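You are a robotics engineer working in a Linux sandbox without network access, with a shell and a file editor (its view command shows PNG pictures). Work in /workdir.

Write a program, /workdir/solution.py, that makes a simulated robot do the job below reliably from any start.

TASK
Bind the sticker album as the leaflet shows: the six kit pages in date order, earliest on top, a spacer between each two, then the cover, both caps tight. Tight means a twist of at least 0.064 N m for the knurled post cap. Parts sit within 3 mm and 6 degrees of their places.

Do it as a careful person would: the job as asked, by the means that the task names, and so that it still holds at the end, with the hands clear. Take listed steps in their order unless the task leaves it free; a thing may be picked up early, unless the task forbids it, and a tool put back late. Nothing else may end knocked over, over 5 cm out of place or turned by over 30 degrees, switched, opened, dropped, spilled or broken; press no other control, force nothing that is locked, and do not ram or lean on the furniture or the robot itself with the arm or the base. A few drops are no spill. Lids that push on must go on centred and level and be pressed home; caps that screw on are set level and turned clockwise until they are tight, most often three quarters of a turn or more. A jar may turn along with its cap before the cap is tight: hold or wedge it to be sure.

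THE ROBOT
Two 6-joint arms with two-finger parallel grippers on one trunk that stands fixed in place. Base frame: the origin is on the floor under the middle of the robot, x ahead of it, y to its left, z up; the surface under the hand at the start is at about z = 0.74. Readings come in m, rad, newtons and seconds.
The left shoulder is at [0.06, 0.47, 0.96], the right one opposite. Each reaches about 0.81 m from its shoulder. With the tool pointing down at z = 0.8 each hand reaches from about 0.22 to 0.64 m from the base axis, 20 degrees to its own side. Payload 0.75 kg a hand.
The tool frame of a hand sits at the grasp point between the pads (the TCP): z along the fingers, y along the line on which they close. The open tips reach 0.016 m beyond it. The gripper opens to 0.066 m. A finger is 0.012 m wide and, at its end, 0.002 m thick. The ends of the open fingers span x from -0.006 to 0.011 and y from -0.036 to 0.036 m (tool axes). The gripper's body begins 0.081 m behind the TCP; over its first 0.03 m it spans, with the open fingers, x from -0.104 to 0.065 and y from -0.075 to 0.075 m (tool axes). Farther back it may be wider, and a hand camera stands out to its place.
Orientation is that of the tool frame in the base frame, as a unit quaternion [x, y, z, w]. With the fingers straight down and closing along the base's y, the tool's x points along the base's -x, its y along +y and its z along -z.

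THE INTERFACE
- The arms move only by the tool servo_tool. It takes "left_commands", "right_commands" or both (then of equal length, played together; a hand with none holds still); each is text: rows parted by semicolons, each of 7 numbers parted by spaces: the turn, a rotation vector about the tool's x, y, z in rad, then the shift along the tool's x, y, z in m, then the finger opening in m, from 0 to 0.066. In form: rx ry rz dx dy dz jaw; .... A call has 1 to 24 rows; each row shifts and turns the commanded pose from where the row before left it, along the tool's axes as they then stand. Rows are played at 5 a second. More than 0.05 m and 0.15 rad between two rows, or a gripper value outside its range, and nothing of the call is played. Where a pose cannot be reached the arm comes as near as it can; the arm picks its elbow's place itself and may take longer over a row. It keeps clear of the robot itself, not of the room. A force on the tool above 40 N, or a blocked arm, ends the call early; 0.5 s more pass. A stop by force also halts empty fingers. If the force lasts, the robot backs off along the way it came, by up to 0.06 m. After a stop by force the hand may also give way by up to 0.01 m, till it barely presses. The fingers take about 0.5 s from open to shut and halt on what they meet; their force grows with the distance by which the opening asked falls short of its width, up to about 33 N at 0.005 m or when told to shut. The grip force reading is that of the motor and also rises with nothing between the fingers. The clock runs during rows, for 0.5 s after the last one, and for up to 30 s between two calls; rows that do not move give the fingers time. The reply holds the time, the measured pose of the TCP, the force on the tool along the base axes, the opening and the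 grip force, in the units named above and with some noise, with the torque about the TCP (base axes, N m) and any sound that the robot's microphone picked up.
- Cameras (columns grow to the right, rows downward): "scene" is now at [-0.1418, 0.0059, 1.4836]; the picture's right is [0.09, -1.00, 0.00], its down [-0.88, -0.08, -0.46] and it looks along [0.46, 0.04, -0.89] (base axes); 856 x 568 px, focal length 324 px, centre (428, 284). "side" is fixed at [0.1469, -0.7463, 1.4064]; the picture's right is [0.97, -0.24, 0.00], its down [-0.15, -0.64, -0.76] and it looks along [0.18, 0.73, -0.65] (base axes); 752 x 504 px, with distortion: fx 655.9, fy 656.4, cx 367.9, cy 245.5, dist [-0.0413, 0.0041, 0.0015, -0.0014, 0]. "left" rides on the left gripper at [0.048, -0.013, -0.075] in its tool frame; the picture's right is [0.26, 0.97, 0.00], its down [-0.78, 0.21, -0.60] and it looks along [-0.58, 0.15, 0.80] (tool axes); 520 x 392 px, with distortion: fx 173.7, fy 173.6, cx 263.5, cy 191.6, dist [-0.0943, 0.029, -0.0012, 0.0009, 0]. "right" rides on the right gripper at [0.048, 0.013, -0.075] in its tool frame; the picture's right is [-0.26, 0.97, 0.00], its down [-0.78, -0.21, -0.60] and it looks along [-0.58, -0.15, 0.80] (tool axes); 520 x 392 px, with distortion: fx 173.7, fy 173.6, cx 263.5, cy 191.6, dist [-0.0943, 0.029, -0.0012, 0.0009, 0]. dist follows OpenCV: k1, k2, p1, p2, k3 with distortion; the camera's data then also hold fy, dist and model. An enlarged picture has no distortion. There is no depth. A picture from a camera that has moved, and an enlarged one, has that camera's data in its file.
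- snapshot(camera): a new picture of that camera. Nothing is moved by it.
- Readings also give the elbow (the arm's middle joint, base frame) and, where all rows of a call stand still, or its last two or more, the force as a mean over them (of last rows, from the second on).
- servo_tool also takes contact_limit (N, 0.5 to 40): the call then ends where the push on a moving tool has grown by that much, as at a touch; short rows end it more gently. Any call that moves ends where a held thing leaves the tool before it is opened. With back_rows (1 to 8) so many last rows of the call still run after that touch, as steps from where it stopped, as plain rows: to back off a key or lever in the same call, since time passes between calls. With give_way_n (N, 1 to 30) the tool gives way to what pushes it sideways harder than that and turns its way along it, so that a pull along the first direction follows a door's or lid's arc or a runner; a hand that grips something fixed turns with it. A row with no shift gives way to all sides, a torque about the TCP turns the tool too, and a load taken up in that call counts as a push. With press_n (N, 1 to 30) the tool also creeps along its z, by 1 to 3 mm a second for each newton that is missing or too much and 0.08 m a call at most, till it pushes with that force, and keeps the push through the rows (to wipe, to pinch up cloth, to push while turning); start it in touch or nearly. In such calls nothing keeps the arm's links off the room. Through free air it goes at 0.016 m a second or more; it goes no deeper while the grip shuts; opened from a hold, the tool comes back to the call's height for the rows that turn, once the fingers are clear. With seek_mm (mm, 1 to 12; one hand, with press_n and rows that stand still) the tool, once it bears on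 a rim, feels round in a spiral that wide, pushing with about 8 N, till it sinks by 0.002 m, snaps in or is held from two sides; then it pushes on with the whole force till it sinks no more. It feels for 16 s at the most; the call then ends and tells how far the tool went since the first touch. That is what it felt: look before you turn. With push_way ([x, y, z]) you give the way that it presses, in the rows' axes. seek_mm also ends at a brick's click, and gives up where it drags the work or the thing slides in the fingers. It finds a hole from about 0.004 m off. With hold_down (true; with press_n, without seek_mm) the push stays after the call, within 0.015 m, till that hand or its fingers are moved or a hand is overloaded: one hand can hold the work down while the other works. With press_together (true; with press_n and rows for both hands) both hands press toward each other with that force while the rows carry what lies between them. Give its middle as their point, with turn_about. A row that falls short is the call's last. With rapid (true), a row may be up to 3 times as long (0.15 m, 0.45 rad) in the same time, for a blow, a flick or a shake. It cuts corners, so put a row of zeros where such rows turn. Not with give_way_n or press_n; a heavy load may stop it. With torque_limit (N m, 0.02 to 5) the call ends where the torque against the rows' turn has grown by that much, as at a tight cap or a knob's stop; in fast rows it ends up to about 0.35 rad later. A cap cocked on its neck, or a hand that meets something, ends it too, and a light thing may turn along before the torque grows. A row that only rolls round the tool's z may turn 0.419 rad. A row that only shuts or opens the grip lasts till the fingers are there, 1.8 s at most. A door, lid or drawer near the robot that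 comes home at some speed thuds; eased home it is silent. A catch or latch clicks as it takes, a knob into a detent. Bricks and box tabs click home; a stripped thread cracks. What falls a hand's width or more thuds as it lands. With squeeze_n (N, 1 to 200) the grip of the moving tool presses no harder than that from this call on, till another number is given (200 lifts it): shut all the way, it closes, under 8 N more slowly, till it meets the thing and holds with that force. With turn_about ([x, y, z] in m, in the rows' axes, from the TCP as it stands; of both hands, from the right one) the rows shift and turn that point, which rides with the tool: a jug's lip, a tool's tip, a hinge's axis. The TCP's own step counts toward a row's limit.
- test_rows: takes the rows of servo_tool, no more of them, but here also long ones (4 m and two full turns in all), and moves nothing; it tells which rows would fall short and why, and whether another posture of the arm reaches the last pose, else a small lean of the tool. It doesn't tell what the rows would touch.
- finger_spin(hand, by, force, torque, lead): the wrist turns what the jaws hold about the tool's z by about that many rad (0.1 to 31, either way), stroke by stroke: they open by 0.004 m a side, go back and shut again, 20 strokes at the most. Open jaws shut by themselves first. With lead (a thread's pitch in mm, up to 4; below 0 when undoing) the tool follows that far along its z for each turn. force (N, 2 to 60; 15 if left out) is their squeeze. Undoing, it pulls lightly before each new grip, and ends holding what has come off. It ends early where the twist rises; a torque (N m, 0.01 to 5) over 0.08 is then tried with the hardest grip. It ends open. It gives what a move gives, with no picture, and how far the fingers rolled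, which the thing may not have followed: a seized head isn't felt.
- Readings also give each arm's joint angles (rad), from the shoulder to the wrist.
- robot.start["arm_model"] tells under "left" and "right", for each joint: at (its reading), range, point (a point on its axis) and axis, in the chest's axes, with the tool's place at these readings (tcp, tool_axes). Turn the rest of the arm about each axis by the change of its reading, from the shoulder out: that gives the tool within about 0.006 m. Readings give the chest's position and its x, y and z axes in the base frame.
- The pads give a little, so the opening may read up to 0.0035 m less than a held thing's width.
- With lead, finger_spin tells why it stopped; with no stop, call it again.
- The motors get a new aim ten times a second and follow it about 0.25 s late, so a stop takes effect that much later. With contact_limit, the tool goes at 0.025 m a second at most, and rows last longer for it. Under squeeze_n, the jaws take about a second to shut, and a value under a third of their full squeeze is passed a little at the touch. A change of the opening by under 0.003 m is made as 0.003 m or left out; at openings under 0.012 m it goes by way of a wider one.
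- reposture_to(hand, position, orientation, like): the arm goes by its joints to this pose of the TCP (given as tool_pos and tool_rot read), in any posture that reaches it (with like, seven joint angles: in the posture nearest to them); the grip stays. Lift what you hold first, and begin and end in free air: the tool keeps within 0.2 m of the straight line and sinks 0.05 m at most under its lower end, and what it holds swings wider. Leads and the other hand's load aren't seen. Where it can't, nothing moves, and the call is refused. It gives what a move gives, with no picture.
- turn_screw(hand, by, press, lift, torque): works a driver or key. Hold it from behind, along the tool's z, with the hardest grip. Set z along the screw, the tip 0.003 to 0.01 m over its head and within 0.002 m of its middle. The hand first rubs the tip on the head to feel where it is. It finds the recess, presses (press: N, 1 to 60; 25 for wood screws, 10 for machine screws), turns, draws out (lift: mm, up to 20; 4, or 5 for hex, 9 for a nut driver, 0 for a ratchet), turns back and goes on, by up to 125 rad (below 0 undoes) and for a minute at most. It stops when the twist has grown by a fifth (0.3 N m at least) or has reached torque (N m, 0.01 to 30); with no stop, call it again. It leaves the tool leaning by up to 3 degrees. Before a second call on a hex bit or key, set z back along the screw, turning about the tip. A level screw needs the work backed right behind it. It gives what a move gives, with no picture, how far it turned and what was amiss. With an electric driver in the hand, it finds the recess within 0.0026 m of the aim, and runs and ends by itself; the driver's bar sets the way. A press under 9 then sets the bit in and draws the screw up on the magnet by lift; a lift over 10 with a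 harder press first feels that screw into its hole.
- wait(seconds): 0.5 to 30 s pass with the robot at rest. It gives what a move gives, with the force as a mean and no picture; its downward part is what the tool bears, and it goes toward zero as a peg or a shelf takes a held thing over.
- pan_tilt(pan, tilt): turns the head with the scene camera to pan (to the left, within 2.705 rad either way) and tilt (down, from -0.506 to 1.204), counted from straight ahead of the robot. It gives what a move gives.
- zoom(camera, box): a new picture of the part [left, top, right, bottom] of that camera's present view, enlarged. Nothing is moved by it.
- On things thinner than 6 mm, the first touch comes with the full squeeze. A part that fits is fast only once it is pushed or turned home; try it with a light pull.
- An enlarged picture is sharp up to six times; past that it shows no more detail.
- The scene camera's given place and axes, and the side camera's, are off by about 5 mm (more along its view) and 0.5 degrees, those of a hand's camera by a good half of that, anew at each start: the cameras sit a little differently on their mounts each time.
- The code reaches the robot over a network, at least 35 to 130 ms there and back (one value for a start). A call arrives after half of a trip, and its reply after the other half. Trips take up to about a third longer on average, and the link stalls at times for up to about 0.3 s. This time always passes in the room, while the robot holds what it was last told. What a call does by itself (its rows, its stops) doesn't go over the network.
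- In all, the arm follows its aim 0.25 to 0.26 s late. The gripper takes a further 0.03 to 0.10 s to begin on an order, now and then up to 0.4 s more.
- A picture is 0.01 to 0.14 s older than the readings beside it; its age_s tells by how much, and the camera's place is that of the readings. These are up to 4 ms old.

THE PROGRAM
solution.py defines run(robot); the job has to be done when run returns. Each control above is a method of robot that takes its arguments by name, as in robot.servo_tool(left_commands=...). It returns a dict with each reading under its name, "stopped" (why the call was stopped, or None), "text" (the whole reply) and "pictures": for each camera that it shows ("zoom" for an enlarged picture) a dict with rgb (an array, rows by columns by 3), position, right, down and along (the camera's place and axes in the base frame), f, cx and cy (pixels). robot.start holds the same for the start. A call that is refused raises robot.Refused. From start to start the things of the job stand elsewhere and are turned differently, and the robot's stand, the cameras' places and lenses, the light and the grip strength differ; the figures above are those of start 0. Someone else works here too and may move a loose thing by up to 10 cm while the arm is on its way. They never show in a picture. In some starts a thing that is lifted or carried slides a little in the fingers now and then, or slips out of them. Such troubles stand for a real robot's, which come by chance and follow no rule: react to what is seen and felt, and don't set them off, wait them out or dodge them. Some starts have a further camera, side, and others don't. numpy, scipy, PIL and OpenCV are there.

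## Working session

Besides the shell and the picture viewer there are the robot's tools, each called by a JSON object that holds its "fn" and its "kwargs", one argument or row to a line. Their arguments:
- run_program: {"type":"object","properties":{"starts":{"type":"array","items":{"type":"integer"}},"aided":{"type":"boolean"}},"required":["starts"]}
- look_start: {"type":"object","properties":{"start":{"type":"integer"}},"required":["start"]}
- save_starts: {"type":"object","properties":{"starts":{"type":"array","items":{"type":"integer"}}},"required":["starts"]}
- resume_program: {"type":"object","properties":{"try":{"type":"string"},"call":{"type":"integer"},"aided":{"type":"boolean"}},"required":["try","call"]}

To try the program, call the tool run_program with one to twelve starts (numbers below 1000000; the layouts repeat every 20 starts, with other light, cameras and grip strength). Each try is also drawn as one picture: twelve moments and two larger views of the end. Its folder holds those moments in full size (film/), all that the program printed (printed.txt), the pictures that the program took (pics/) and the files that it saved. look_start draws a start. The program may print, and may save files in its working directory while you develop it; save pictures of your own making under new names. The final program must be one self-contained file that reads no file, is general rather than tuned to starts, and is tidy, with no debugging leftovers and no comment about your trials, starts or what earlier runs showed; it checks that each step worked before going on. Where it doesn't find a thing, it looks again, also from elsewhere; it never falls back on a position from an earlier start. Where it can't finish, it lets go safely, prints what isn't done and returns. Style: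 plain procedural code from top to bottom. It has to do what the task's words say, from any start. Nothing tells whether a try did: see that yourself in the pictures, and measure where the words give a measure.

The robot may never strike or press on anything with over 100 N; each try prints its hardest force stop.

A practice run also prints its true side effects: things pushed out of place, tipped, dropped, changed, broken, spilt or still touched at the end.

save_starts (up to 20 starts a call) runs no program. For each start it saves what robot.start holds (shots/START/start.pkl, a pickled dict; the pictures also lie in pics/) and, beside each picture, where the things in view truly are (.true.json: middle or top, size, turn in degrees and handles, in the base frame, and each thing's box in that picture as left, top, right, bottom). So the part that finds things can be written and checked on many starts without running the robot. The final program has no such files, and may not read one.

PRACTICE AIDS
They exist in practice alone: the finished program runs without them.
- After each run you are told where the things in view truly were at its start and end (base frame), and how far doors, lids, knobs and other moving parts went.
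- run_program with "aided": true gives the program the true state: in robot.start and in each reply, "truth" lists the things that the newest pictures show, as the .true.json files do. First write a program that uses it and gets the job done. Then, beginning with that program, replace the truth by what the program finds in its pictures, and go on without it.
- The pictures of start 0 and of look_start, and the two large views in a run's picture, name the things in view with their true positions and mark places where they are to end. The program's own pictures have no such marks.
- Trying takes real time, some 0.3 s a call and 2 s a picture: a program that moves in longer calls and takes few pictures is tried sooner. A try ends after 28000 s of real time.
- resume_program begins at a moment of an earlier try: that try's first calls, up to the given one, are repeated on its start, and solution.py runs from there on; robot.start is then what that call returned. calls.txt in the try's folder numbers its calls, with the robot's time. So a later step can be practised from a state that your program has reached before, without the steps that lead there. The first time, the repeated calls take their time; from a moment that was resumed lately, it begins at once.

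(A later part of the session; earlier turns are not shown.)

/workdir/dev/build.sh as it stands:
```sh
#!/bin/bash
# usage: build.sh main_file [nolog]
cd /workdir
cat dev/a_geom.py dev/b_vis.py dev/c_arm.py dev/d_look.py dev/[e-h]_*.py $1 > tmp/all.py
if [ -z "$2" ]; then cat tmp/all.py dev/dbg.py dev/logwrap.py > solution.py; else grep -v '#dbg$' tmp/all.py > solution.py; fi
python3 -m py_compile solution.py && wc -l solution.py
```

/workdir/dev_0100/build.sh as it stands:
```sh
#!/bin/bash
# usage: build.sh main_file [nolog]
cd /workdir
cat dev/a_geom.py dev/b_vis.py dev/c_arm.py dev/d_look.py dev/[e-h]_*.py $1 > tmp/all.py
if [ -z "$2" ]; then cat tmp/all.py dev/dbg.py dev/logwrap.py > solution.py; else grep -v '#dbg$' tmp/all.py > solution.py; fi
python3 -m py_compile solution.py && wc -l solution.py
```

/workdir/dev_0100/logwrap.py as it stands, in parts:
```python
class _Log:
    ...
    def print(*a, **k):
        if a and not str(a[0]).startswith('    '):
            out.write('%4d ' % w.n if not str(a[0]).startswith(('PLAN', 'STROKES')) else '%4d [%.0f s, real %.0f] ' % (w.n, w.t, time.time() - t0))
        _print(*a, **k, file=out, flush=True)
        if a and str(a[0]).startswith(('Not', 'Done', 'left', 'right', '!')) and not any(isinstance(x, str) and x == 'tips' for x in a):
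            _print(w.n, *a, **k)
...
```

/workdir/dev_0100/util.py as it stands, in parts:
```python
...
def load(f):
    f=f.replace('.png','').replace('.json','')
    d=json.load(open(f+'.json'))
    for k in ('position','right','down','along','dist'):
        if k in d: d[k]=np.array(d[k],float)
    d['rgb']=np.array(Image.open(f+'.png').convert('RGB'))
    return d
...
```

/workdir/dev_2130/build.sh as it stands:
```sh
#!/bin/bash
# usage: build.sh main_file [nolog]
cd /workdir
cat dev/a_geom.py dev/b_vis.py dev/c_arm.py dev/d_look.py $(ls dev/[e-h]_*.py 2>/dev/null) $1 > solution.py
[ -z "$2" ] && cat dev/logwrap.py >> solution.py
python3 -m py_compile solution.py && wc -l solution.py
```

```bash
cd /workdir; cat dev/main.py; cat dev/g_stack.py
```

```text
# ---------------------------------------------------------------- the job

LATEST_FIRST = sorted(PAGES, key=lambda name: PAGES[name][0], reverse=True)
ORDER = [name for page in LATEST_FIRST for name in (page, "spacer")][:-1] + ["cover", "cap", "cap"]


def places(job):
    """Where each part of ORDER is to end. A spacer lies on a page's 1 mm hinge strip; the two are 4 mm thick together."""
    levels = [3 + 4 * number + strip for number in range(len(PAGES)) for strip in (0, 1)][:-1] + [3 + 4 * len(PAGES)]
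    return [raised(job["back"], level * MM) for level in levels] + [job["back"] @ flat(0, y, CAP_SEAT) for y in (HOLE_Y, -HOLE_Y)]


def named(job, wanted):
    return [name for name in job["parts"] if name.split()[0] == wanted]


def in_place(job, arm, name, goal):
    """See that a part which has left the hand is on the posts. If it is neither at its place nor lies about, it hangs."""
    if kind_of(name) == "cap":
        return cap_on_post(job, arm, goal)
    others = len(named(job, name))
    for attempt in range(5):
        if seated(job, name, goal):
            return True
        survey(job)
        if attempt == 2:
            search(job, name)
        if len(named(job, name)) > others:
            return False
        press_down(job, name, goal)
    raise Unfinished("the %s is not at its place on the posts and does not lie about either" % name)


def bind(job, wanted, goal):
    """Bring one part to its place on the posts, starting afresh from a look at the board after any other trip."""
    for arm in job["arms"]:
        arm["misses"] = {"take": 0, "thread": 0}
    for _ in range(12):
        try:
            if not named(job, wanted):
                search(job, wanted)
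            arm = named(job, wanted) and carry(job, named(job, wanted), goal)
            if arm and in_place(job, arm, wanted, goal):
                job["bound"][wanted if wanted in (*PAGES, "cover") else "%s bound %d" % (wanted, len(job["bound"]))] = goal
                return
        except (Setback, job["robot"].Refused) as trouble:
            print("Trying again:", trouble)
            clear_hands(job)
        survey(job)
    raise Unfinished("the %s could not be put on the posts" % wanted)


def tighten(job):
    """Screw both caps down, first the one nearer to a shoulder, since the fingers may have to lean over it for the other.

    The album hides the mat from the hands' cameras here, so they steer by the cover's label too.
    """
    job["marks"].append(moved_edges(job["bound"]["cover"], EDGES["cover"]))
    heights = [screw_down(job, seat) for seat in sorted(places(job)[-2:], key=lambda seat: -abs(seat[1, 3]))]
    if any(height and abs(height - CAP_SEAT) > 0.0018 for height in heights):
        raise Unfinished("a cap is hard to turn but has not gone down to its seat")


def run(robot):
    job = {"robot": robot, "arms": [make_arm(robot.start, name) for name in ("left", "right")],
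           "bound": {}, "parts": {}, "risers": [], "wide": {}}
    try:
        for arm in job["arms"]:
            park(job, arm)
            find_fingertips(job, arm)
        views = find_board(job)
        job["parts"] = find_parts(job, views, job["scene"])
        for name, goal in zip(ORDER, places(job)):
            bind(job, name, goal)
        tighten(job)
        print("Done: the album is bound.")
    except (Unfinished, Setback, robot.Refused) as trouble:
        print("Stopped:", trouble)
        print("Not done:", ", ".join(["putting on " + name for name in ORDER[len(job["bound"]):]] + ["tightening the caps"]))
    try:
        clear_hands(job)
    except (Setback, robot.Refused) as trouble:
        print("Not done: parking the arms, because", trouble)


# ---------------------------------------------------------------- pages, spacers and cover

SQUEEZE = 14
CARRY_Z = MAT_Z + POST_TOP + 0.022
TIP_CORNERS = np.array([[-0.005, 0, 0], [0.005, 0, 0]])
CLOSE_BOX = {"spacer": (-16, 16, -36, 36), "cover": (-65, 12, -34, 34), "cap": (-16, 16, -16, 16)}


def lowest_tip(tips):
    return apply(tips, TIP_CORNERS)[:, 2].min()


def held_pose(arm):
    return tips_of(arm) @ arm["grip"]


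def rise(job, arm, z=CARRY_Z):
    here = tips_of(arm)
    if here[2, 3] < z - 0.005:
        move(job, arm, at_height(here, z), step=0.015)


def go_over(job, arm, tips, opening=OPEN):
    """Clear the way, and bring the open hand over a pose, at a height that passes all on the board."""
    for other in job["arms"]:
        if other is not arm:
            park(job, other)
    rise(job, arm)
    arm["jaw"] = opening
    move(job, arm, at_height(tips, CARRY_Z + (0.015 if arm["known"] else 0.035)))


def sure_look(job, arm):
    """Look; if the board isn't made out, look again from higher up."""
    for _ in range(3):
        if look(job, arm):
            return
        move(job, arm, raised(tips_of(arm), 0.02))
    raise Setback("the %s hand's camera does not find the board" % arm["name"])


def close_views(job, arm, name, T):
    """The last picture of the hand's camera and, for a part with little on it to see, an enlarged one."""
    views = [job["wide"][arm["name"]]]
    if name not in PAGES:
        box = CLOSE_BOX[kind_of(name)]
        points = np.vstack([corners(box, z) for z in (0, OUTLINE[kind_of(name)][4])]) * MM
        views.append(zoom(job, arm["name"], apply(inv(camera_of(arm)) @ T, points)))
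    return views


def find_lying(job, arm, name, T, spread):
    """The pose of a part that should lie about at T, seen with the hand's camera, or None."""
    sure_look(job, arm)
    U, share = fit_near(close_views(job, arm, name, T), camera_of(arm), name, T, spread, (inv(T) @ tips_of(arm))[0, 3] * (name in PAGES))
    print("  lying", name, "%.2f" % share, (gap(U, T) / UNITS).round(1))  #dbg
    return U if share > 0.6 else None


def check_grip(job, arm):
    """Look, and see how the held part sits in the fingers. Gives how it has shifted, or None if it isn't seen there."""
    look(job, arm)
    name, T = arm["held"], held_pose(arm)
    U, share = fit_near(close_views(job, arm, name, T), camera_of(arm), name, T,
                        (0.004, 0.0003, 0.002, *((0.5 * DEG, DEG) if kind_of(name) == "cap" else (2 * DEG, 6 * DEG)), 0.7 * DEG), inv(arm["grip"])[0, 3])
    print("  grip %.2f" % share, (gap(U, T) / UNITS).round(1))  #dbg
    if share < 0.55:
        return None
    arm["grip"] = inv(tips_of(arm)) @ U
    return gap(U, T)


def let_go(job, arm):
    arm["held"] = None
    set_jaw(job, arm, min(arm["width"] + 0.014, OPEN))
    rise(job, arm)


def clear_hands(job):
    for arm in job["arms"]:
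        if arm["held"] or not arm["parked"]:
            let_go(job, arm)
        park(job, arm)


def sink(job, arm, tips, step=0.004, slack=0.001):
    """Go down to a pose, and on for as long as friction keeps the hand above it."""
    stop = move(job, arm, tips, step=step)
    extra = 0.0
    for _ in range(3):
        short = tips_of(arm)[2, 3] - tips[2, 3]
        if stop or short < slack or arm["force"][2] > 7:
            break
        extra += short
        stop = move(job, arm, raised(tips, -extra), step=0.01)
    print("  sunk", (gap(tips_of(arm), tips) / UNITS).round(1), "extra %.1f" % (extra / MM), arm["force"])  #dbg
    return stop


def grip_pose(job, name, T, grip):
    """The fingertips' pose on a lying part: a little below its underside, or else on what lies under it."""
    tips = T @ grip
    floor = min(floor_under(job, name, T, grip[None])[0], tips[2, 3] + 0.001)
    return tips if kind_of(name) == "cap" else raised(tips, max(tips[2, 3] - 0.004, floor + 0.0003) - lowest_tip(tips))


def take(job, arm, name, T, grip):
    """Pick a part up by its side edges. False if it wasn't there or didn't come up."""
    width = 2 * OUTLINE[kind_of(name)][3] * MM
    go_over(job, arm, T @ grip, min(width + 0.016, OPEN))
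    sure_look(job, arm)
    for attempt in range(5):
        tips = T @ grip
        stop = settle(job, arm, raised(tips, tips[2, 3] + (0.013 if attempt == 0 else 0.009) - lowest_tip(tips)))
        T = None if stop else find_lying(job, arm, name, T, (0.004, 0.004, 0.003, 2 * DEG, 2 * DEG, 3 * DEG))
        if T is None:
            break
        if tilt_of(T) < 3 * DEG:
            T = flat(*T[:2, 3], apply(T, (grip[0, 3], 0, 0))[2], yaw_of(T))
        miss = gap(tips_of(arm), T @ grip)
        print("  over", (miss / UNITS).round(1))  #dbg
        if np.linalg.norm(miss[:2]) < 0.002 and abs(miss[5]) < 1.5 * DEG:
            break
    else:
        T = None
    if T is None:
        rise(job, arm)
        return False
    tips = grip_pose(job, name, T, grip)
    sink(job, arm, tips)
    set_jaw(job, arm, 0.0, squeeze_n=200 if kind_of(name) == "cap" else SQUEEZE)
    print("  width %.1f" % (arm["width"] / MM))  #dbg
    if abs(arm["width"] - width + 0.001) > 0.003:
        let_go(job, arm)
        return False
    seen = inv(tips_of(arm)) @ T
    arm["held"], arm["grip"] = name, pose(seen[:3, 3] * (1, 0, 1), (0, rotvec(seen[:3, :3] @ DOWN)[1], 0)) @ pose(turn=DOWN)
    del job["parts"][name]
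    if move(job, arm, raised(tips_of(arm), 0.016), step=0.008) or check_grip(job, arm) is None:
        sink(job, arm, raised(tips, 0.002))
        let_go(job, arm)
        return False
    return True


def lowest_point(name):
    return -0.003 if name == "cover" else 0.0


def hover(name):
    """How high a part is lined up over the posts. A cap needs more room: the thread holds it from the first touch."""
    return POST_TOP - lowest_point(name) + (0.0055 if kind_of(name) == "cap" else 0.003)


def lost(arm):
    return arm["width"] < 2 * OUTLINE[kind_of(arm["held"])][3] * MM - 0.006


def bring(job, arm, T, trust):
    """Settle the held part at a pose. False if the hand was stopped, or would have no room as the part sits in the fingers."""
    tips = T @ inv(arm["grip"])
    return strain(job, arm, tips[None])[0] < np.inf and not settle(job, arm, tips, trust)


def line_up(job, arm, posts):
    """Bring the held part's holes to just over the posts."""
    over = raised(posts, hover(arm["held"]))
    for attempt in range(12):
        if not bring(job, arm, over, max(1 / (attempt + 2), 0.25)):
            return False
        for looked in (False, True):
            miss = gap(held_pose(arm), over)
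            error = np.hypot(abs(miss[0]) + HOLE_Y * abs(miss[5]), miss[1])
            print("  lined", looked, (miss / UNITS).round(1))  #dbg
            if error > 0.0005 + 0.0001 * attempt or abs(miss[2]) > 0.0017 + 0.0001 * attempt or abs(miss[4]) > 3 * DEG:
                break
            if looked:
                return True
            if check_grip(job, arm) is None:
                return False
    return False


def lower(job, arm, T):
    """Bring the held part a few millimetres down toward T with no joint turning back, which friction would make inexact."""
    here, way = held_pose(arm), np.where(arm["way"] < 0, -1, 1)
    tool, J = forward(arm, arm["q"])
    J[:3] += np.cross(J[3:].T, here[:3, 3] - tool[:3, 3]).T
    weight = np.array([1, 1, 0.5, 0.02, 0.02, 0.03])
    step = way * nnls(np.vstack([weight[:, None] * J * way, 0.01 * np.eye(6)]), np.r_[weight * gap(T, here), np.zeros(6)])[0]
    step_to(job, arm, arm["q"] + step)


def thread(job, arm, posts):
    """Bring the held part's holes down over the posts, tapping anew while a rim rests on a post's tip."""
    low, is_cap = lowest_point(arm["held"]), kind_of(arm["held"]) == "cap"
    over = at_height(posts, CARRY_Z + 0.004)
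    if move(job, arm, at_height(held_pose(arm), over[2, 3]) @ inv(arm["grip"]), over @ inv(arm["grip"])):
        return False
    if check_grip(job, arm) is None:
        return False
    for tap in range(8):
        if not bring(job, arm, raised(posts, hover(arm["held"]) + 0.007), 0.8 if tap == 0 else 0.3):
            return False
        if (tap == 0 and check_grip(job, arm) is None) or not line_up(job, arm, posts):
            return False
        grip = arm["grip"]
        for depth, enough in ((0.0055, 0.002), (0.010, 0.0015)) if is_cap else ((0.0045, 0.0035), (0.0065, 0.0025)):
            lower(job, arm, raised(posts, POST_TOP - depth - low) @ inv(grip) @ arm["grip"])
            hand = gap(held_pose(arm), posts)  #dbg
            shift = None if lost(arm) else check_grip(job, arm)
            if shift is None:
                return False
            short = held_pose(arm)[2, 3] + low - posts[2, 3] - POST_TOP
            print("TAP", arm["held"], tap, depth, (hand / UNITS).round(1), (gap(held_pose(arm), posts) / UNITS).round(1), arm["force"])  #dbg
            if short < -enough:
                return True
            if not is_cap and abs(shift[4]) > 1.5 * DEG and short > -0.0015:
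                break
    return False


def set_down(job, arm, place, grip):
    """Lower the held part onto a place. One that has swung far in the fingers is left to flatten as it lands."""
    def target():
        tips = place @ inv(arm["grip"])
        if strain(job, arm, tips[None])[0] == np.inf:
            tips = place @ grip
        return raised(tips, max(MAT_Z + 0.0015 - lowest_tip(tips), 0.001))

    rise(job, arm)
    move(job, arm, at_height(target(), CARRY_Z))
    for clearance in (0.012, 0.006):
        if lost(arm):
            return
        check_grip(job, arm)
        settle(job, arm, raised(target(), clearance))
    sink(job, arm, target(), slack=0.0015)


def carry(job, names, goal):
    """Make one trip with one of these parts. Gives the arm if the part may now be on the posts."""
    name, arm, T, grip, target, direct = plan_carry(job, names, goal)
    try:
        if not take(job, arm, name, T, grip):
            return None
    except Setback:
        arm["misses"]["take"] += 1
        raise
    try:
        threaded = direct and thread(job, arm, at_height(target, MAT_Z))
    except Setback:
        threaded = False
    arm["misses"]["thread"] += direct and not threaded
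    gone = threaded or lost(arm)
    if not gone:
        set_down(job, arm, T if direct else target, grip)
    let_go(job, arm)
    return arm if gone else None


def seated(job, name, goal):
    """Whether the scene camera shows the part at its place in the album."""
    for arm in job["arms"]:
        park(job, arm)
    view = zoom(job, "scene", apply(inv(job["scene"]) @ job["back"], corners((-0.19, 0.08, -0.06, 0.06), 0.01)))
    T, _, share = fit_flat_part([view], job["scene"], kind_of(name), goal, [0.0007, 0.002, 0.003, 0.03, 0.02, 0.03])
    miss = gap(over_posts(job, job["scene"], T), inv(job["back"]) @ goal)
    print("SEATED", name, "%.2f" % share, (miss / UNITS).round(1))  #dbg
    return share > 0.5 and abs(miss[1]) < 0.0025 and abs(miss[2]) < 0.002 and abs(miss[5]) < 4 * DEG


def press_down(job, name, goal):
    """Push a part that hangs on the posts down. The fingertips pass outside the posts and so meet its higher end first."""
    level = goal @ flat(-0.003, 0, 0.001 if name in PAGES else 0.003)
    poses = np.array([level @ pose(turn=leaning(0, pitch * DEG)) @ flat(-0.005, 0, 0) for pitch in range(12, 49, 3)])
    arm = min(job["arms"], key=lambda arm: strain(job, arm, poses, True).min())
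    tips = poses[strain(job, arm, poses, True).argmin()]
    go_over(job, arm, tips, 2 * HOLE_Y + 0.010)
    for clearance in (0.014, 0.007):
        sure_look(job, arm)
        settle(job, arm, at_height(tips, MAT_Z + POST_TOP + clearance))
    sure_look(job, arm)
    for z in np.linspace(MAT_Z + POST_TOP - 0.004, tips[2, 3] - 0.003, 5):
        if move(job, arm, at_height(tips, z), step=0.003) or arm["force"][2] > 10:
            break
        print("  pressed", (gap(tips_of(arm), tips) / UNITS).round(1), arm["force"])  #dbg
    rise(job, arm)
```

```bash
cd /workdir; dev/build.sh dev/main.py; python -c "import ast;ast.parse(open('solution.py').read())"; wc -l solution.py
```

```text
1674 solution.py
1674 solution.py
```

{"fn": "run_program", "kwargs": {
  "starts": [58,23],
  "aided": true
}}

```text
start 58: the program ran to its end; ended at 777 s after 605 calls; force stops 0; side effects: none; picture: runs/037_start58/film.png
truly, at the start (base frame, m): green winter kit page middle [0.541, 0.3, 0.759], turned -90.0 degrees; spacer strip middle [0.39, 0.38, 0.758], turned -90.0 degrees; purple moon kit page middle [0.541, -0.14, 0.759], turned -90.0 degrees; spacer strip middle [0.39, 0.29, 0.758], turned -90.0 degrees; orange pumpkin kit page middle [0.541, 0.124, 0.759], turned -90.0 degrees; spacer strip middle [0.39, 0.2, 0.758], turned -90.0 degrees; brown acorn kit page middle [0.541, 0.388, 0.759], turned -90.0 degrees; spacer strip middle [0.39, -0.13, 0.758], turned -90.0 degrees; blue school kit page middle [0.541, -0.228, 0.759], turned -90.0 degrees; spacer strip middle [0.39, -0.22, 0.758], turned -90.0 degrees; red apple kit page middle [0.541, 0.212, 0.759], turned -90.0 degrees; album front cover middle [0.547, -0.052, 0.757], turned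 -90.0 degrees; knurled post cap middle [0.385, 0.071, 0.756], turned 90.0 degrees; knurled post cap middle [0.385, 0.001, 0.756], turned 90.0 degrees; album board middle [0.49, 0.08, 0.748], turned -90.0 degrees; album back cover middle [0.54, 0.036, 0.769], turned -90.0 degrees
truly, at the end (base frame, m): green winter kit page middle [0.541, 0.037, 0.754], turned -90.0 degrees; spacer strip middle [0.619, 0.036, 0.767], turned -92.0 degrees; purple moon kit page middle [0.541, 0.036, 0.758], turned -90.0 degrees; spacer strip middle [0.39, 0.29, 0.758], turned -90.0 degrees; orange pumpkin kit page middle [0.541, 0.036, 0.762], turned -90.0 degrees; spacer strip middle [0.619, 0.037, 0.763], turned -90.0 degrees; brown acorn kit page middle [0.541, 0.039, 0.767], turned -92.0 degrees; spacer strip middle [0.619, 0.037, 0.755], turned -90.0 degrees; blue school kit page middle [0.54, 0.037, 0.776], turned -90.0 degrees; spacer strip middle [0.619, 0.036, 0.759], turned -89.0 degrees; red apple kit page middle [0.541, 0.212, 0.759], turned -90.0 degrees; album front cover middle [0.547, -0.052, 0.757], turned -90.0 degrees; knurled post cap middle [0.385, 0.071, 0.756], turned 90.0 degrees; knurled post cap middle [0.385, 0.001, 0.756], turned 90.0 degrees
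605 Not done: putting on blue, putting on spacer, putting on red, putting on cover, putting on cap, putting on cap, tightening the caps

start 23: the program ran to its end; ended at 1056 s after 891 calls; force stops 0; side effects: none; picture: runs/037_start23/film.png
truly, at the start (base frame, m): green winter kit page middle [0.441, 0.3, 0.759], turned -90.0 degrees; spacer strip middle [0.29, 0.38, 0.758], turned -90.0 degrees; purple moon kit page middle [0.441, -0.14, 0.759], turned -90.0 degrees; spacer strip middle [0.29, 0.29, 0.758], turned -90.0 degrees; orange pumpkin kit page middle [0.441, 0.124, 0.759], turned -90.0 degrees; spacer strip middle [0.29, 0.2, 0.758], turned -90.0 degrees; brown acorn kit page middle [0.441, 0.388, 0.759], turned -90.0 degrees; spacer strip middle [0.29, -0.13, 0.758], turned -90.0 degrees; blue school kit page middle [0.441, -0.228, 0.759], turned -90.0 degrees; spacer strip middle [0.29, -0.22, 0.758], turned -90.0 degrees; red apple kit page middle [0.441, 0.212, 0.759], turned -90.0 degrees; album front cover middle [0.447, -0.052, 0.757], turned -90.0 degrees; knurled post cap middle [0.285, 0.071, 0.756], turned 90.0 degrees; knurled post cap middle [0.285, 0.001, 0.756], turned 90.0 degrees; album back cover middle [0.44, 0.036, 0.769], turned -90.0 degrees; album board middle [0.39, 0.08, 0.748], turned -90.0 degrees
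truly, at the end (base frame, m): green winter kit page middle [0.44, 0.038, 0.754], turned -91.0 degrees; spacer strip middle [0.518, 0.037, 0.763], turned -91.0 degrees; purple moon kit page middle [0.44, 0.039, 0.758], turned -91.0 degrees; spacer strip middle [0.517, 0.037, 0.754], turned -91.0 degrees; orange pumpkin kit page middle [0.44, 0.038, 0.762], turned -91.0 degrees; spacer strip middle [0.518, 0.037, 0.759], turned -91.0 degrees; brown acorn kit page middle [0.44, 0.039, 0.766], turned -91.0 degrees; spacer strip middle [0.518, 0.037, 0.771], turned -91.0 degrees; blue school kit page middle [0.44, 0.039, 0.77], turned -91.0 degrees; spacer strip middle [0.518, 0.037, 0.767], turned -91.0 degrees; red apple kit page middle [0.44, 0.039, 0.775], turned -91.0 degrees; album front cover middle [0.446, 0.039, 0.777], turned -91.0 degrees; knurled post cap middle [0.518, 0.018, 0.791], turned 135.0 degrees; knurled post cap middle [0.518, 0.056, 0.788], turned -81.0 degrees
891 Not done: tightening the caps
```

```bash
cd /workdir; tail -75 runs/037_start58/debug.txt | grep -v "look " | cut -c1-200
```

```text
 544 [640 s, real 1100] PLAN blue left cost 2.7 x -85 pitch 30 direct yaws -0 -1 d 567
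 550   lying blue 1.00 [-0.   0.2  0.4  0.  -0.3 -0.1]
 550   over [ 1.1 -2.1 16.9  0.1  0.2  0. ]
 554   lying blue 1.00 [ 0.2  0.   0.2  0.1 -0.2  0. ]
 554   over [-0.8  0.1 12.3  0.1  0.2 -0.2]
 555   sunk [-0.3 -0.8  0.2 -0.   0.  -0.2] extra 0.0 [-3.5  8.   3.9]
 556   width 55.2
 558   grip 1.00 [ 0.1  0.9  0.3 -0.1 -0.2  0.6]
 560   grip 1.00 [-0.  0. -0. -0.  0.  0.]
 564   grip 1.00 [ 0. -0. -0. -0.  0.  0.]
 567   lined False [ 0.4  0.3  0.1 -0.1  0.1  0.1]
 570   lined False [ 0.2  0.6  0.5  0.3 -0.   0.1]
 573   lined False [ 0.1  0.4 -0.8  0.1  0.1  0. ]
 574   grip 1.00 [ 0. -0. -0.  0.  0. -0.]
 574   lined True [-0.3  0.1 -0.7  0.2  0.2 -0. ]
 577   grip 1.00 [-0. -0. -0.  0.  0.  0.]
 577 TAP blue 0 0.0045 [-0.1  0.3 34.8  0.2  0.1 -0.1] [-0.4  0.3 34.9  0.3  0.2 -0.1] [ 0.2 -0.2  0.4]
 581 SEATED blue 0.43 [ 0.   0.8 -1.7  0.2  0.8  0.2]
 583 cap score 0.6245353
 583 cap score 0.6156134
 583   parts cover [ 129. -132.    8.] [ 0.  0. -0.]; spacer 0 [-100.  210.    8.] [   0.    0. -180.]; red [129. 132.   8.] [-0.  0. -0.]; blue [-57. -43.  11.] [ -6.  -0. 180.]; cap 0 [-104.  -79.  
 585 cap score 0.64684016
 585 cap score 0.6118959
 585   parts cover [ 129. -132.    8.] [ 0.  0. -0.]; spacer 0 [-100.  210.    8.] [ -0.  -0. 180.]; red [129. 132.   8.] [-0.  0. -0.]; blue [-57. -43.  11.] [ -6.  -0. 180.]; cap 0 [-104.  -79.    0
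 585 Trying again: the blue lies out of reach
 587 cap score 0.6319703
 587 cap score 0.6171004
 587   parts cover [ 129. -132.    8.] [ 0.  0. -0.]; spacer 0 [-100.  210.    8.] [ -0.  -0. 180.]; red [129. 132.   8.] [-0.  0. -0.]; blue [-57. -43.  11.] [ -6.  -0. 180.]; cap 0 [-104.  -79.    0
 587 Trying again: the blue lies out of reach
 589 cap score 0.6208179
 589 cap score 0.6171004
 589   parts cover [ 129. -132.    8.] [ 0.  0. -0.]; spacer 0 [-100.  210.    8.] [ -0.  -0. 180.]; red [129. 132.   8.] [-0.  0. -0.]; blue [-57. -43.  11.] [ -6.  -0. 180.]; cap 0 [-104.  -79.    0
 589 Trying again: the blue lies out of reach
 591 cap score 0.63940525
 591 cap score 0.6282528
 591   parts cover [ 129. -132.    8.] [ 0.  0. -0.]; spacer 0 [-100.  210.    8.] [ -0.  -0. 180.]; red [129. 132.   8.] [-0.  0. -0.]; blue [-57. -43.  11.] [ -6.  -0. 180.]; cap 0 [-104.  -79.    0
 591 Trying again: the blue lies out of reach
 593 cap score 0.63568777
 593 cap score 0.605948
 593   parts cover [ 129. -132.    8.] [ 0.  0. -0.]; spacer 0 [-100.  210.    8.] [ -0.  -0. 180.]; red [129. 132.   8.] [-0.  0.  0.]; blue [-57. -43.  11.] [ -6.  -0. 180.]; cap 0 [-104.  -79.    0
 593 Trying again: the blue lies out of reach
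 595 cap score 0.62676585
 595 cap score 0.6171004
 595   parts cover [ 129. -132.    8.] [ 0.  0. -0.]; spacer 0 [-100.  210.    8.] [ -0.  -0. 180.]; red [129. 132.   8.] [-0.  0. -0.]; blue [-57. -43.  11.] [ -6.  -0. 180.]; cap 0 [-104.  -79.    0
 595 Trying again: the blue lies out of reach
 597 cap score 0.63940525
 597 cap score 0.63568777
 597   parts cover [ 129. -132.    8.] [ 0.  0. -0.]; spacer 0 [-100.  210.    8.] [ -0.  -0. 180.]; red [129. 132.   8.] [-0.  0. -0.]; blue [-57. -43.  11.] [ -6.  -0. 180.]; cap 0 [-104.  -79.    0
 597 Trying again: the blue lies out of reach
 599 cap score 0.63940525
 599 cap score 0.6245353
 599   parts cover [ 129. -132.    8.] [ 0.  0. -0.]; spacer 0 [-100.  210.    8.] [ -0.  -0. 180.]; red [129. 132.   8.] [-0.  0. -0.]; blue [-57. -43.  11.] [ -6.  -0. 180.]; cap 0 [-104.  -79.    0
 599 Trying again: the blue lies out of reach
 601 cap score 0.6208179
 601 cap score 0.61338294
 601   parts cover [ 129. -132.    8.] [ 0.  0. -0.]; spacer 0 [-100.  210.    8.] [ -0.  -0. 180.]; red [129. 132.   8.] [-0.  0. -0.]; blue [-57. -43.  11.] [ -6.  -0. 180.]; cap 0 [-104.  -79.    0
 601 Trying again: the blue lies out of reach
 603 cap score 0.6245353
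 603 cap score 0.6208179
 603   parts cover [ 129. -132.    8.] [ 0.  0. -0.]; spacer 0 [-100.  210.    8.] [ -0.  -0. 180.]; red [129. 132.   8.] [-0.  0. -0.]; blue [-57. -43.  11.] [ -6.  -0. 180.]; cap 0 [-104.  -79.    0
 603 Trying again: the blue lies out of reach
 605 cap score 0.6208179
 605 cap score 0.6208179
 605   parts cover [ 129. -132.    8.] [ 0.  0. -0.]; spacer 0 [-100.  210.    8.] [ -0.  -0. 180.]; red [129. 132.   8.] [-0.  0. -0.]; blue [-57. -43.  11.] [ -6.  -0. 180.]; cap 0 [-104.  -79.    0
 605 Stopped: the blue could not be put on the posts
 605 Not done: putting on blue, putting on spacer, putting on red, putting on cover, putting on cap, putting on cap, tightening the caps
END sim 689 real 1355
```

```bash
cd /workdir; sed -n '/STROKES/,$p' runs/037_start23/debug.txt | grep -E "STROKES|stroke |Trying|Stopped|tight|END|cap " | cut -c1-200 | tail -80
```

```text
 751 [824 s, real 1521] STROKES left pitch 28 from 10 to -95 worst 0.4
 768 stroke 3.71 turns left [0.] [0. 0.]
 774 stroke 3.42 turns left [ 0.01 -0.01] [0.15 0.08]
 779 stroke 3.12 turns left [ 0.   -0.01  0.  ] [0.15 0.08]
 785 stroke 2.83 turns left [-0.01  0.    0.01] [0.2  0.31]
 790 stroke 2.54 turns left [0.   0.01 0.02] [0.2  0.31]
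 796 stroke 2.25 turns left [0.   0.01 0.01] [0.03 0.61]
 801 stroke 1.96 turns left [ 0.02  0.02 -0.03] [0.03 0.61]
 807 stroke 1.67 turns left [ 0.01 -0.04  0.01] [0.12 1.77]
 812 stroke 1.38 turns left [-0.03  0.02  0.  ] [0.12 1.77]
 818 stroke 1.08 turns left [0.02 0.   0.01] [-0.31  1.47]
 823 stroke 0.79 turns left [0.   0.01 0.03] [-0.31  1.47]
 829 stroke 0.50 turns left [0.01 0.03 0.02] [-0.53  1.43]
 834 stroke 0.21 turns left [ 0.03  0.02 -0.01] [-0.53  1.43]
 837 Trying again: the fingers missed the cap
 855 Trying again: the fingers missed the cap
 872 Trying again: the fingers missed the cap
 889 Trying again: the fingers missed the cap
 891 Stopped: a cap could not be turned
 891 Not done: tightening the caps
END sim 1056 real 2458
```

View /workdir/runs/037_start58/film.png

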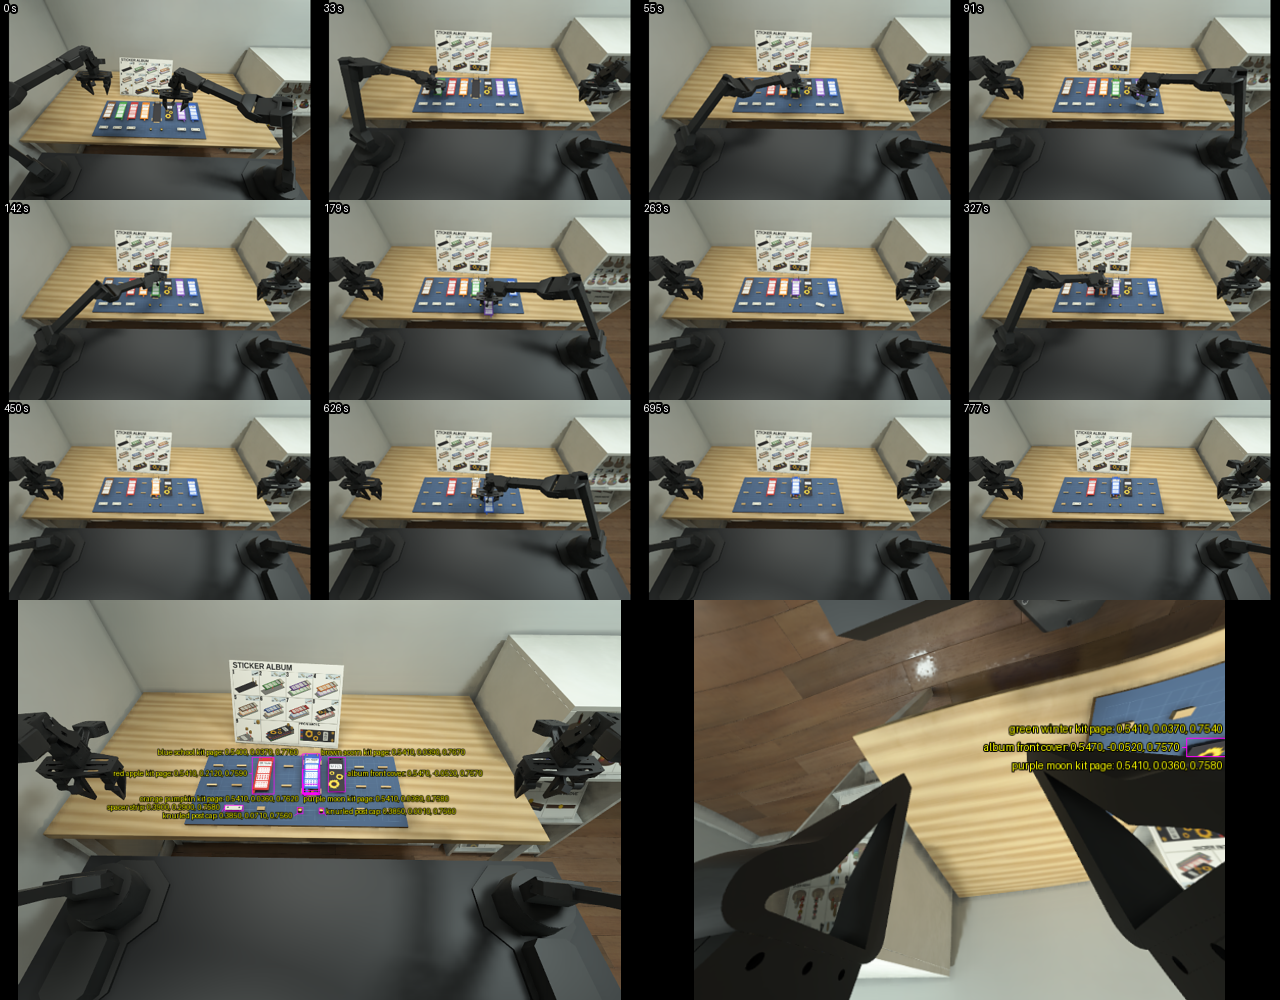

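```bash
cd /workdir; cat dev/pic.py; python - <<'E'
import pickle
s,L=pickle.load(open('runs/037_start58/log.pkl','rb'))
for e in L:
    if 572<=e[0]<=584:
        t=e[3].get('truth') or []
        print(e[0],e[1],[ (x['name'][:6],{k:v for k,v in x.items() if k not in('name','box','size')}) for x in t if x['name'].startswith(('blue',))], e[3].get('left_gripper_width'), e[3].get('left_tool_pos'))
E
python dev/pic.py 037_start58 577,581,583
```

```text
"""pic.py RUN calls(comma) [scale]: the pictures taken at these calls"""
import sys; sys.path.insert(0,'/workdir/dev'); import replay,util
F=replay.Fake(sys.argv[1]); cs=[int(x) for x in sys.argv[2].split(',')]
fs=[F.files[min(k for k in F.files if k>=c)] for c in cs]; print([f.split('/')[-1] for f in fs])
util.sheet(fs,min(len(fs),3),'tmp/a.png',float(sys.argv[3]) if len(sys.argv)>3 else 1)
572 reposture_to [('blue s', {'centre': [0.541, 0.036, 0.795], 'yaw': -90.0, 'tilt': 0, 'foot_top_z': [0.793, 0.798]})] 0.0552 [0.5254, 0.0289, 0.8133]
573 wait [('blue s', {'centre': [0.54, 0.036, 0.794], 'yaw': -90.0, 'tilt': 0, 'foot_top_z': [0.791, 0.796]})] 0.0552 [0.5251, 0.0295, 0.8116]
574 snapshot [('blue s', {'centre': [0.54, 0.036, 0.794], 'yaw': -90.0, 'tilt': 0, 'foot_top_z': [0.791, 0.796]})] None None
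575 reposture_to [('blue s', {'centre': [0.54, 0.036, 0.787], 'yaw': -90.0, 'tilt': 0, 'foot_top_z': [0.784, 0.789]})] 0.0552 [0.5248, 0.0293, 0.8048]
576 wait [('blue s', {'centre': [0.54, 0.036, 0.786], 'yaw': -90.0, 'tilt': 0, 'foot_top_z': [0.784, 0.789]})] 0.0552 [0.5247, 0.0293, 0.8043]
577 snapshot [('blue s', {'centre': [0.54, 0.036, 0.786], 'yaw': -90.0, 'tilt': 0, 'foot_top_z': [0.784, 0.789]})] None None
578 servo_tool [('blue s', {'centre': [0.54, 0.037, 0.776], 'yaw': -90.0, 'tilt': 4, 'foot_top_z': [0.768, 0.784]})] 0.0659 [0.5238, 0.0301, 0.8005]
579 servo_tool [('blue s', {'centre': [0.54, 0.037, 0.776], 'yaw': -90.0, 'tilt': 4, 'foot_top_z': [0.768, 0.784]})] 0.0659 [0.5225, 0.0298, 0.8221]
580 servo_tool [('blue s', {'centre': [0.54, 0.037, 0.776], 'yaw': -90.0, 'tilt': 4, 'foot_top_z': [0.768, 0.784]})] 0.0659 [0.2644, 0.5044, 0.9939]
581 zoom [('blue s', {'centre': [0.54, 0.037, 0.776], 'yaw': -90.0, 'tilt': 4, 'foot_top_z': [0.768, 0.784]})] None None
582 zoom [('blue s', {'centre': [0.54, 0.037, 0.776], 'yaw': -90.0, 'tilt': 4, 'foot_top_z': [0.768, 0.784]})] None None
583 zoom [('blue s', {'centre': [0.54, 0.037, 0.776], 'yaw': -90.0, 'tilt': 4, 'foot_top_z': [0.768, 0.784]})] None None
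584 zoom [('blue s', {'centre': [0.54, 0.037, 0.776], 'yaw': -90.0, 'tilt': 4, 'foot_top_z': [0.768, 0.784]})] None None
['625_left.png', '629_zoom.png', '631_zoom.png']
```

```bash
cd /workdir; sed -n '/ 823 stroke/,$p' runs/037_start23/debug.txt | cut -c1-220 | head -70
```

```text
 823 stroke 0.79 turns left [0.   0.01 0.03] [-0.31  1.47]
 824   open [ 0.4  0.5 -0.5 -0.1  0.1 -0.2] [-4.  5.  1.] -0.03  a 439,37,769 y-90 t0 o 389,80,748 y-90 t0
 825   look left 0.61 False ((0, 0), [(73, 70), (32, 23)]) moved [ 0.3  0.1 -0.3  0.1 -0.1  0.1] sd [0.07 0.05 0.1  0.06 0.11 0.05]
 826   shut [ 0.8  0.3 -0.3  0.2 -0.1 -0.1] [-4.  4.  0.] -0.05  a 439,37,769 y-90 t1 o 389,80,748 y-90 t0
 827   leg 9 stray [-1.   1.8] trim [ 1.4 -2.9] [-0.8  1.4 -0.1 -0.1  0.1 -0. ] [ 8. -5. -1.] 0.04  a 439,37,770 y-90 t2 o 389,80,748 y-90 t0
 828   leg 7 stray [-0.1  1.8] trim [ 0.  -0.8] [ 0.1  1.4 -0.2 -0.1 -0.2 -0.2] [1. 1. 4.] 0.09  a 439,37,770 y-90 t2 o 389,80,748 y-90 t0
 829   eased [ 0.1  1.1 -0.3  0.1  0.1 -0.7] [-4.  3.  1.] 0.06  a 439,37,770 y-90 t1 o 389,80,748 y-90 t0
 829 stroke 0.50 turns left [0.01 0.03 0.02] [-0.53  1.43]
 830   open [-1.   1.4  0.6 -0.   0.   0.2] [-4.  4.  1.] -0.09  a 439,37,769 y-90 t0 o 389,80,748 y-90 t0
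 831   shut [-0.5  0.8  1.5  0.1 -0.2  0.3] [-4.  4.  1.] -0.02  a 439,37,770 y-90 t2 o 389,80,748 y-90 t0
 832   leg 9 stray [-0.7  1.2] trim [ 1.4 -2.9] [-0.5  0.8 -0.4  0.   0.2 -0. ] [ 9. -4. -1.] 0.00  a 439,37,770 y-90 t2 o 389,80,748 y-90 t0
 833   leg 7 stray [-0.   0.9] trim [ 0.  -0.8] [ 0.1  0.5 -0.6  0.  -0.1 -0.6] [1. 0. 4.] 0.06  a 439,37,770 y-90 t2 o 389,80,748 y-90 t0
 834   eased [ 0.3 -0.7 -1.  -0.1  0.1 -0.4] [ 4. -2.  1.] -0.03  a 439,37,769 y-90 t0 o 389,80,748 y-90 t0
 834 stroke 0.21 turns left [ 0.03  0.02 -0.01] [-0.53  1.43]
 835   open [ 2.3 -3.  14.1 -0.8 -0.8 -0.1] [-3.  4.  0.] 0.00  a 439,37,769 y-90 t0 o 389,80,748 y-90 t0
 836   look left 0.70 False ((0, 0), [(77, 70), (38, 31)]) moved [-0.3  0.3  1.2  0.3  0.2  0.2] sd [0.08 0.11 0.13 0.05 0.1  0.04]
 837 Trying again: the fingers missed the cap
 842   look left 0.51 False ((0, 0), [(75, 70), (43, 25)]) moved [-0.1 -0.9 -0.7  0.2 -0.2 -0.1] sd [0.15 0.07 0.18 0.06 0.14 0.04]
 846   look left 0.51 False ((0, 0), [(77, 70), (35, 21)]) moved [ 0.7  0.1 -0.6  0.2 -0.1  0.3] sd [0.07 0.05 0.1  0.05 0.11 0.05]
 850   look left 0.50 False ((0, 0), [(76, 70), (32, 19)]) moved [ 0.2  0.1 -0.1  0.1 -0.1  0.2] sd [0.07 0.05 0.09 0.05 0.11 0.05]
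 851   open [ 3.3 -2.8  9.3 -0.4 -0.8 -0.5] [-6.  4.  0.] 0.02  a 439,37,769 y-90 t0 o 389,80,748 y-90 t0
 852   look left 0.55 False ((0, 0), [(51, 40), (25, 17)]) moved [-0.2  0.6  0.4  1.7  0.  -0. ] sd [0.09 0.16 0.2  0.19 0.08 0.06]
 853   open [ 6.2 -4.4 20.6 -1.1 -1.4 -0.2] [-3.  4.  0.] -0.01  a 439,37,769 y-90 t0 o 389,80,748 y-90 t0
 854   look left 0.71 False ((0, 0), [(77, 72), (36, 30)]) moved [-0.5 -0.2  0.3  0.2  0.1  0.1] sd [0.09 0.1  0.15 0.06 0.1  0.04]
 855 Trying again: the fingers missed the cap
 859   look left 0.52 False ((0, 0), [(72, 66), (40, 24)]) moved [ 0.6 -0.5 -0.5  0.3  0.2 -0. ] sd [0.22 0.08 0.24 0.08 0.16 0.05]
 863   look left 0.54 False ((0, 0), [(76, 69), (35, 22)]) moved [ 0.2 -0.1 -0.6  0.2 -0.1  0.1] sd [0.08 0.05 0.11 0.05 0.11 0.05]
 867   look left 0.47 False ((0, 0), [(74, 68), (32, 18)]) moved [ 0.2  0.  -0.4  0.2 -0.1  0.1] sd [0.07 0.05 0.11 0.06 0.11 0.05]
 868   open [ 2.6 -0.   5.9 -0.2 -0.7 -0.2] [-5.  3.  1.] 0.04  a 439,37,769 y-90 t0 o 389,80,748 y-90 t0
 869   look left 0.59 False ((0, 0), [(48, 34), (26, 19)]) moved [-0.   0.5  0.7  1.6 -0.1 -0.1] sd [0.1  0.17 0.2  0.24 0.09 0.06]
 870   open [ 5.4 -5.  21.  -1.4 -1.4 -0.1] [-4.  3.  0.] -0.01  a 439,37,769 y-90 t0 o 389,80,748 y-90 t0
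 871   look left 0.69 False ((0, 0), [(77, 72), (36, 29)]) moved [-0.6 -0.   0.   0.3  0.1 -0. ] sd [0.09 0.1  0.14 0.06 0.1  0.04]
 872 Trying again: the fingers missed the cap
 876   look left 0.50 False ((0, 0), [(73, 68), (42, 24)]) moved [ 0.  -0.4  0.1  0.1 -0.1  0.1] sd [0.17 0.08 0.21 0.07 0.14 0.05]
 880   look left 0.54 False ((0, 0), [(76, 69), (35, 22)]) moved [ 0.7  0.1 -0.6  0.2 -0.1  0.2] sd [0.08 0.05 0.11 0.05 0.11 0.05]
 884   look left 0.51 False ((0, 0), [(74, 69), (31, 19)]) moved [-0.1 -0.1 -0.4  0.2 -0.1  0.1] sd [0.07 0.05 0.1  0.06 0.11 0.05]
 885   open [ 1.8 -1.3  3.9 -0.3 -0.2 -0.6] [-5.  3.  1.] 0.02  a 439,37,769 y-90 t0 o 389,80,748 y-90 t0
 886   look left 0.61 False ((0, 0), [(49, 34), (25, 19)]) moved [ 0.1  0.7  0.6  1.7 -0.1 -0.1] sd [0.1  0.16 0.19 0.24 0.09 0.06]
 887   open [ 4.3 -4.2 19.3 -1.2 -1.1 -0.3] [-2.  3.  0.] 0.03  a 439,37,769 y-90 t0 o 389,80,748 y-90 t0
 888   look left 0.71 False ((0, 0), [(77, 72), (36, 30)]) moved [-0.5 -0.1  0.6  0.2  0.1  0.1] sd [0.09 0.11 0.15 0.06 0.1  0.04]
 889 Trying again: the fingers missed the cap
 891 Stopped: a cap could not be turned
 891 Not done: tightening the caps
END sim 1056 real 2458
```

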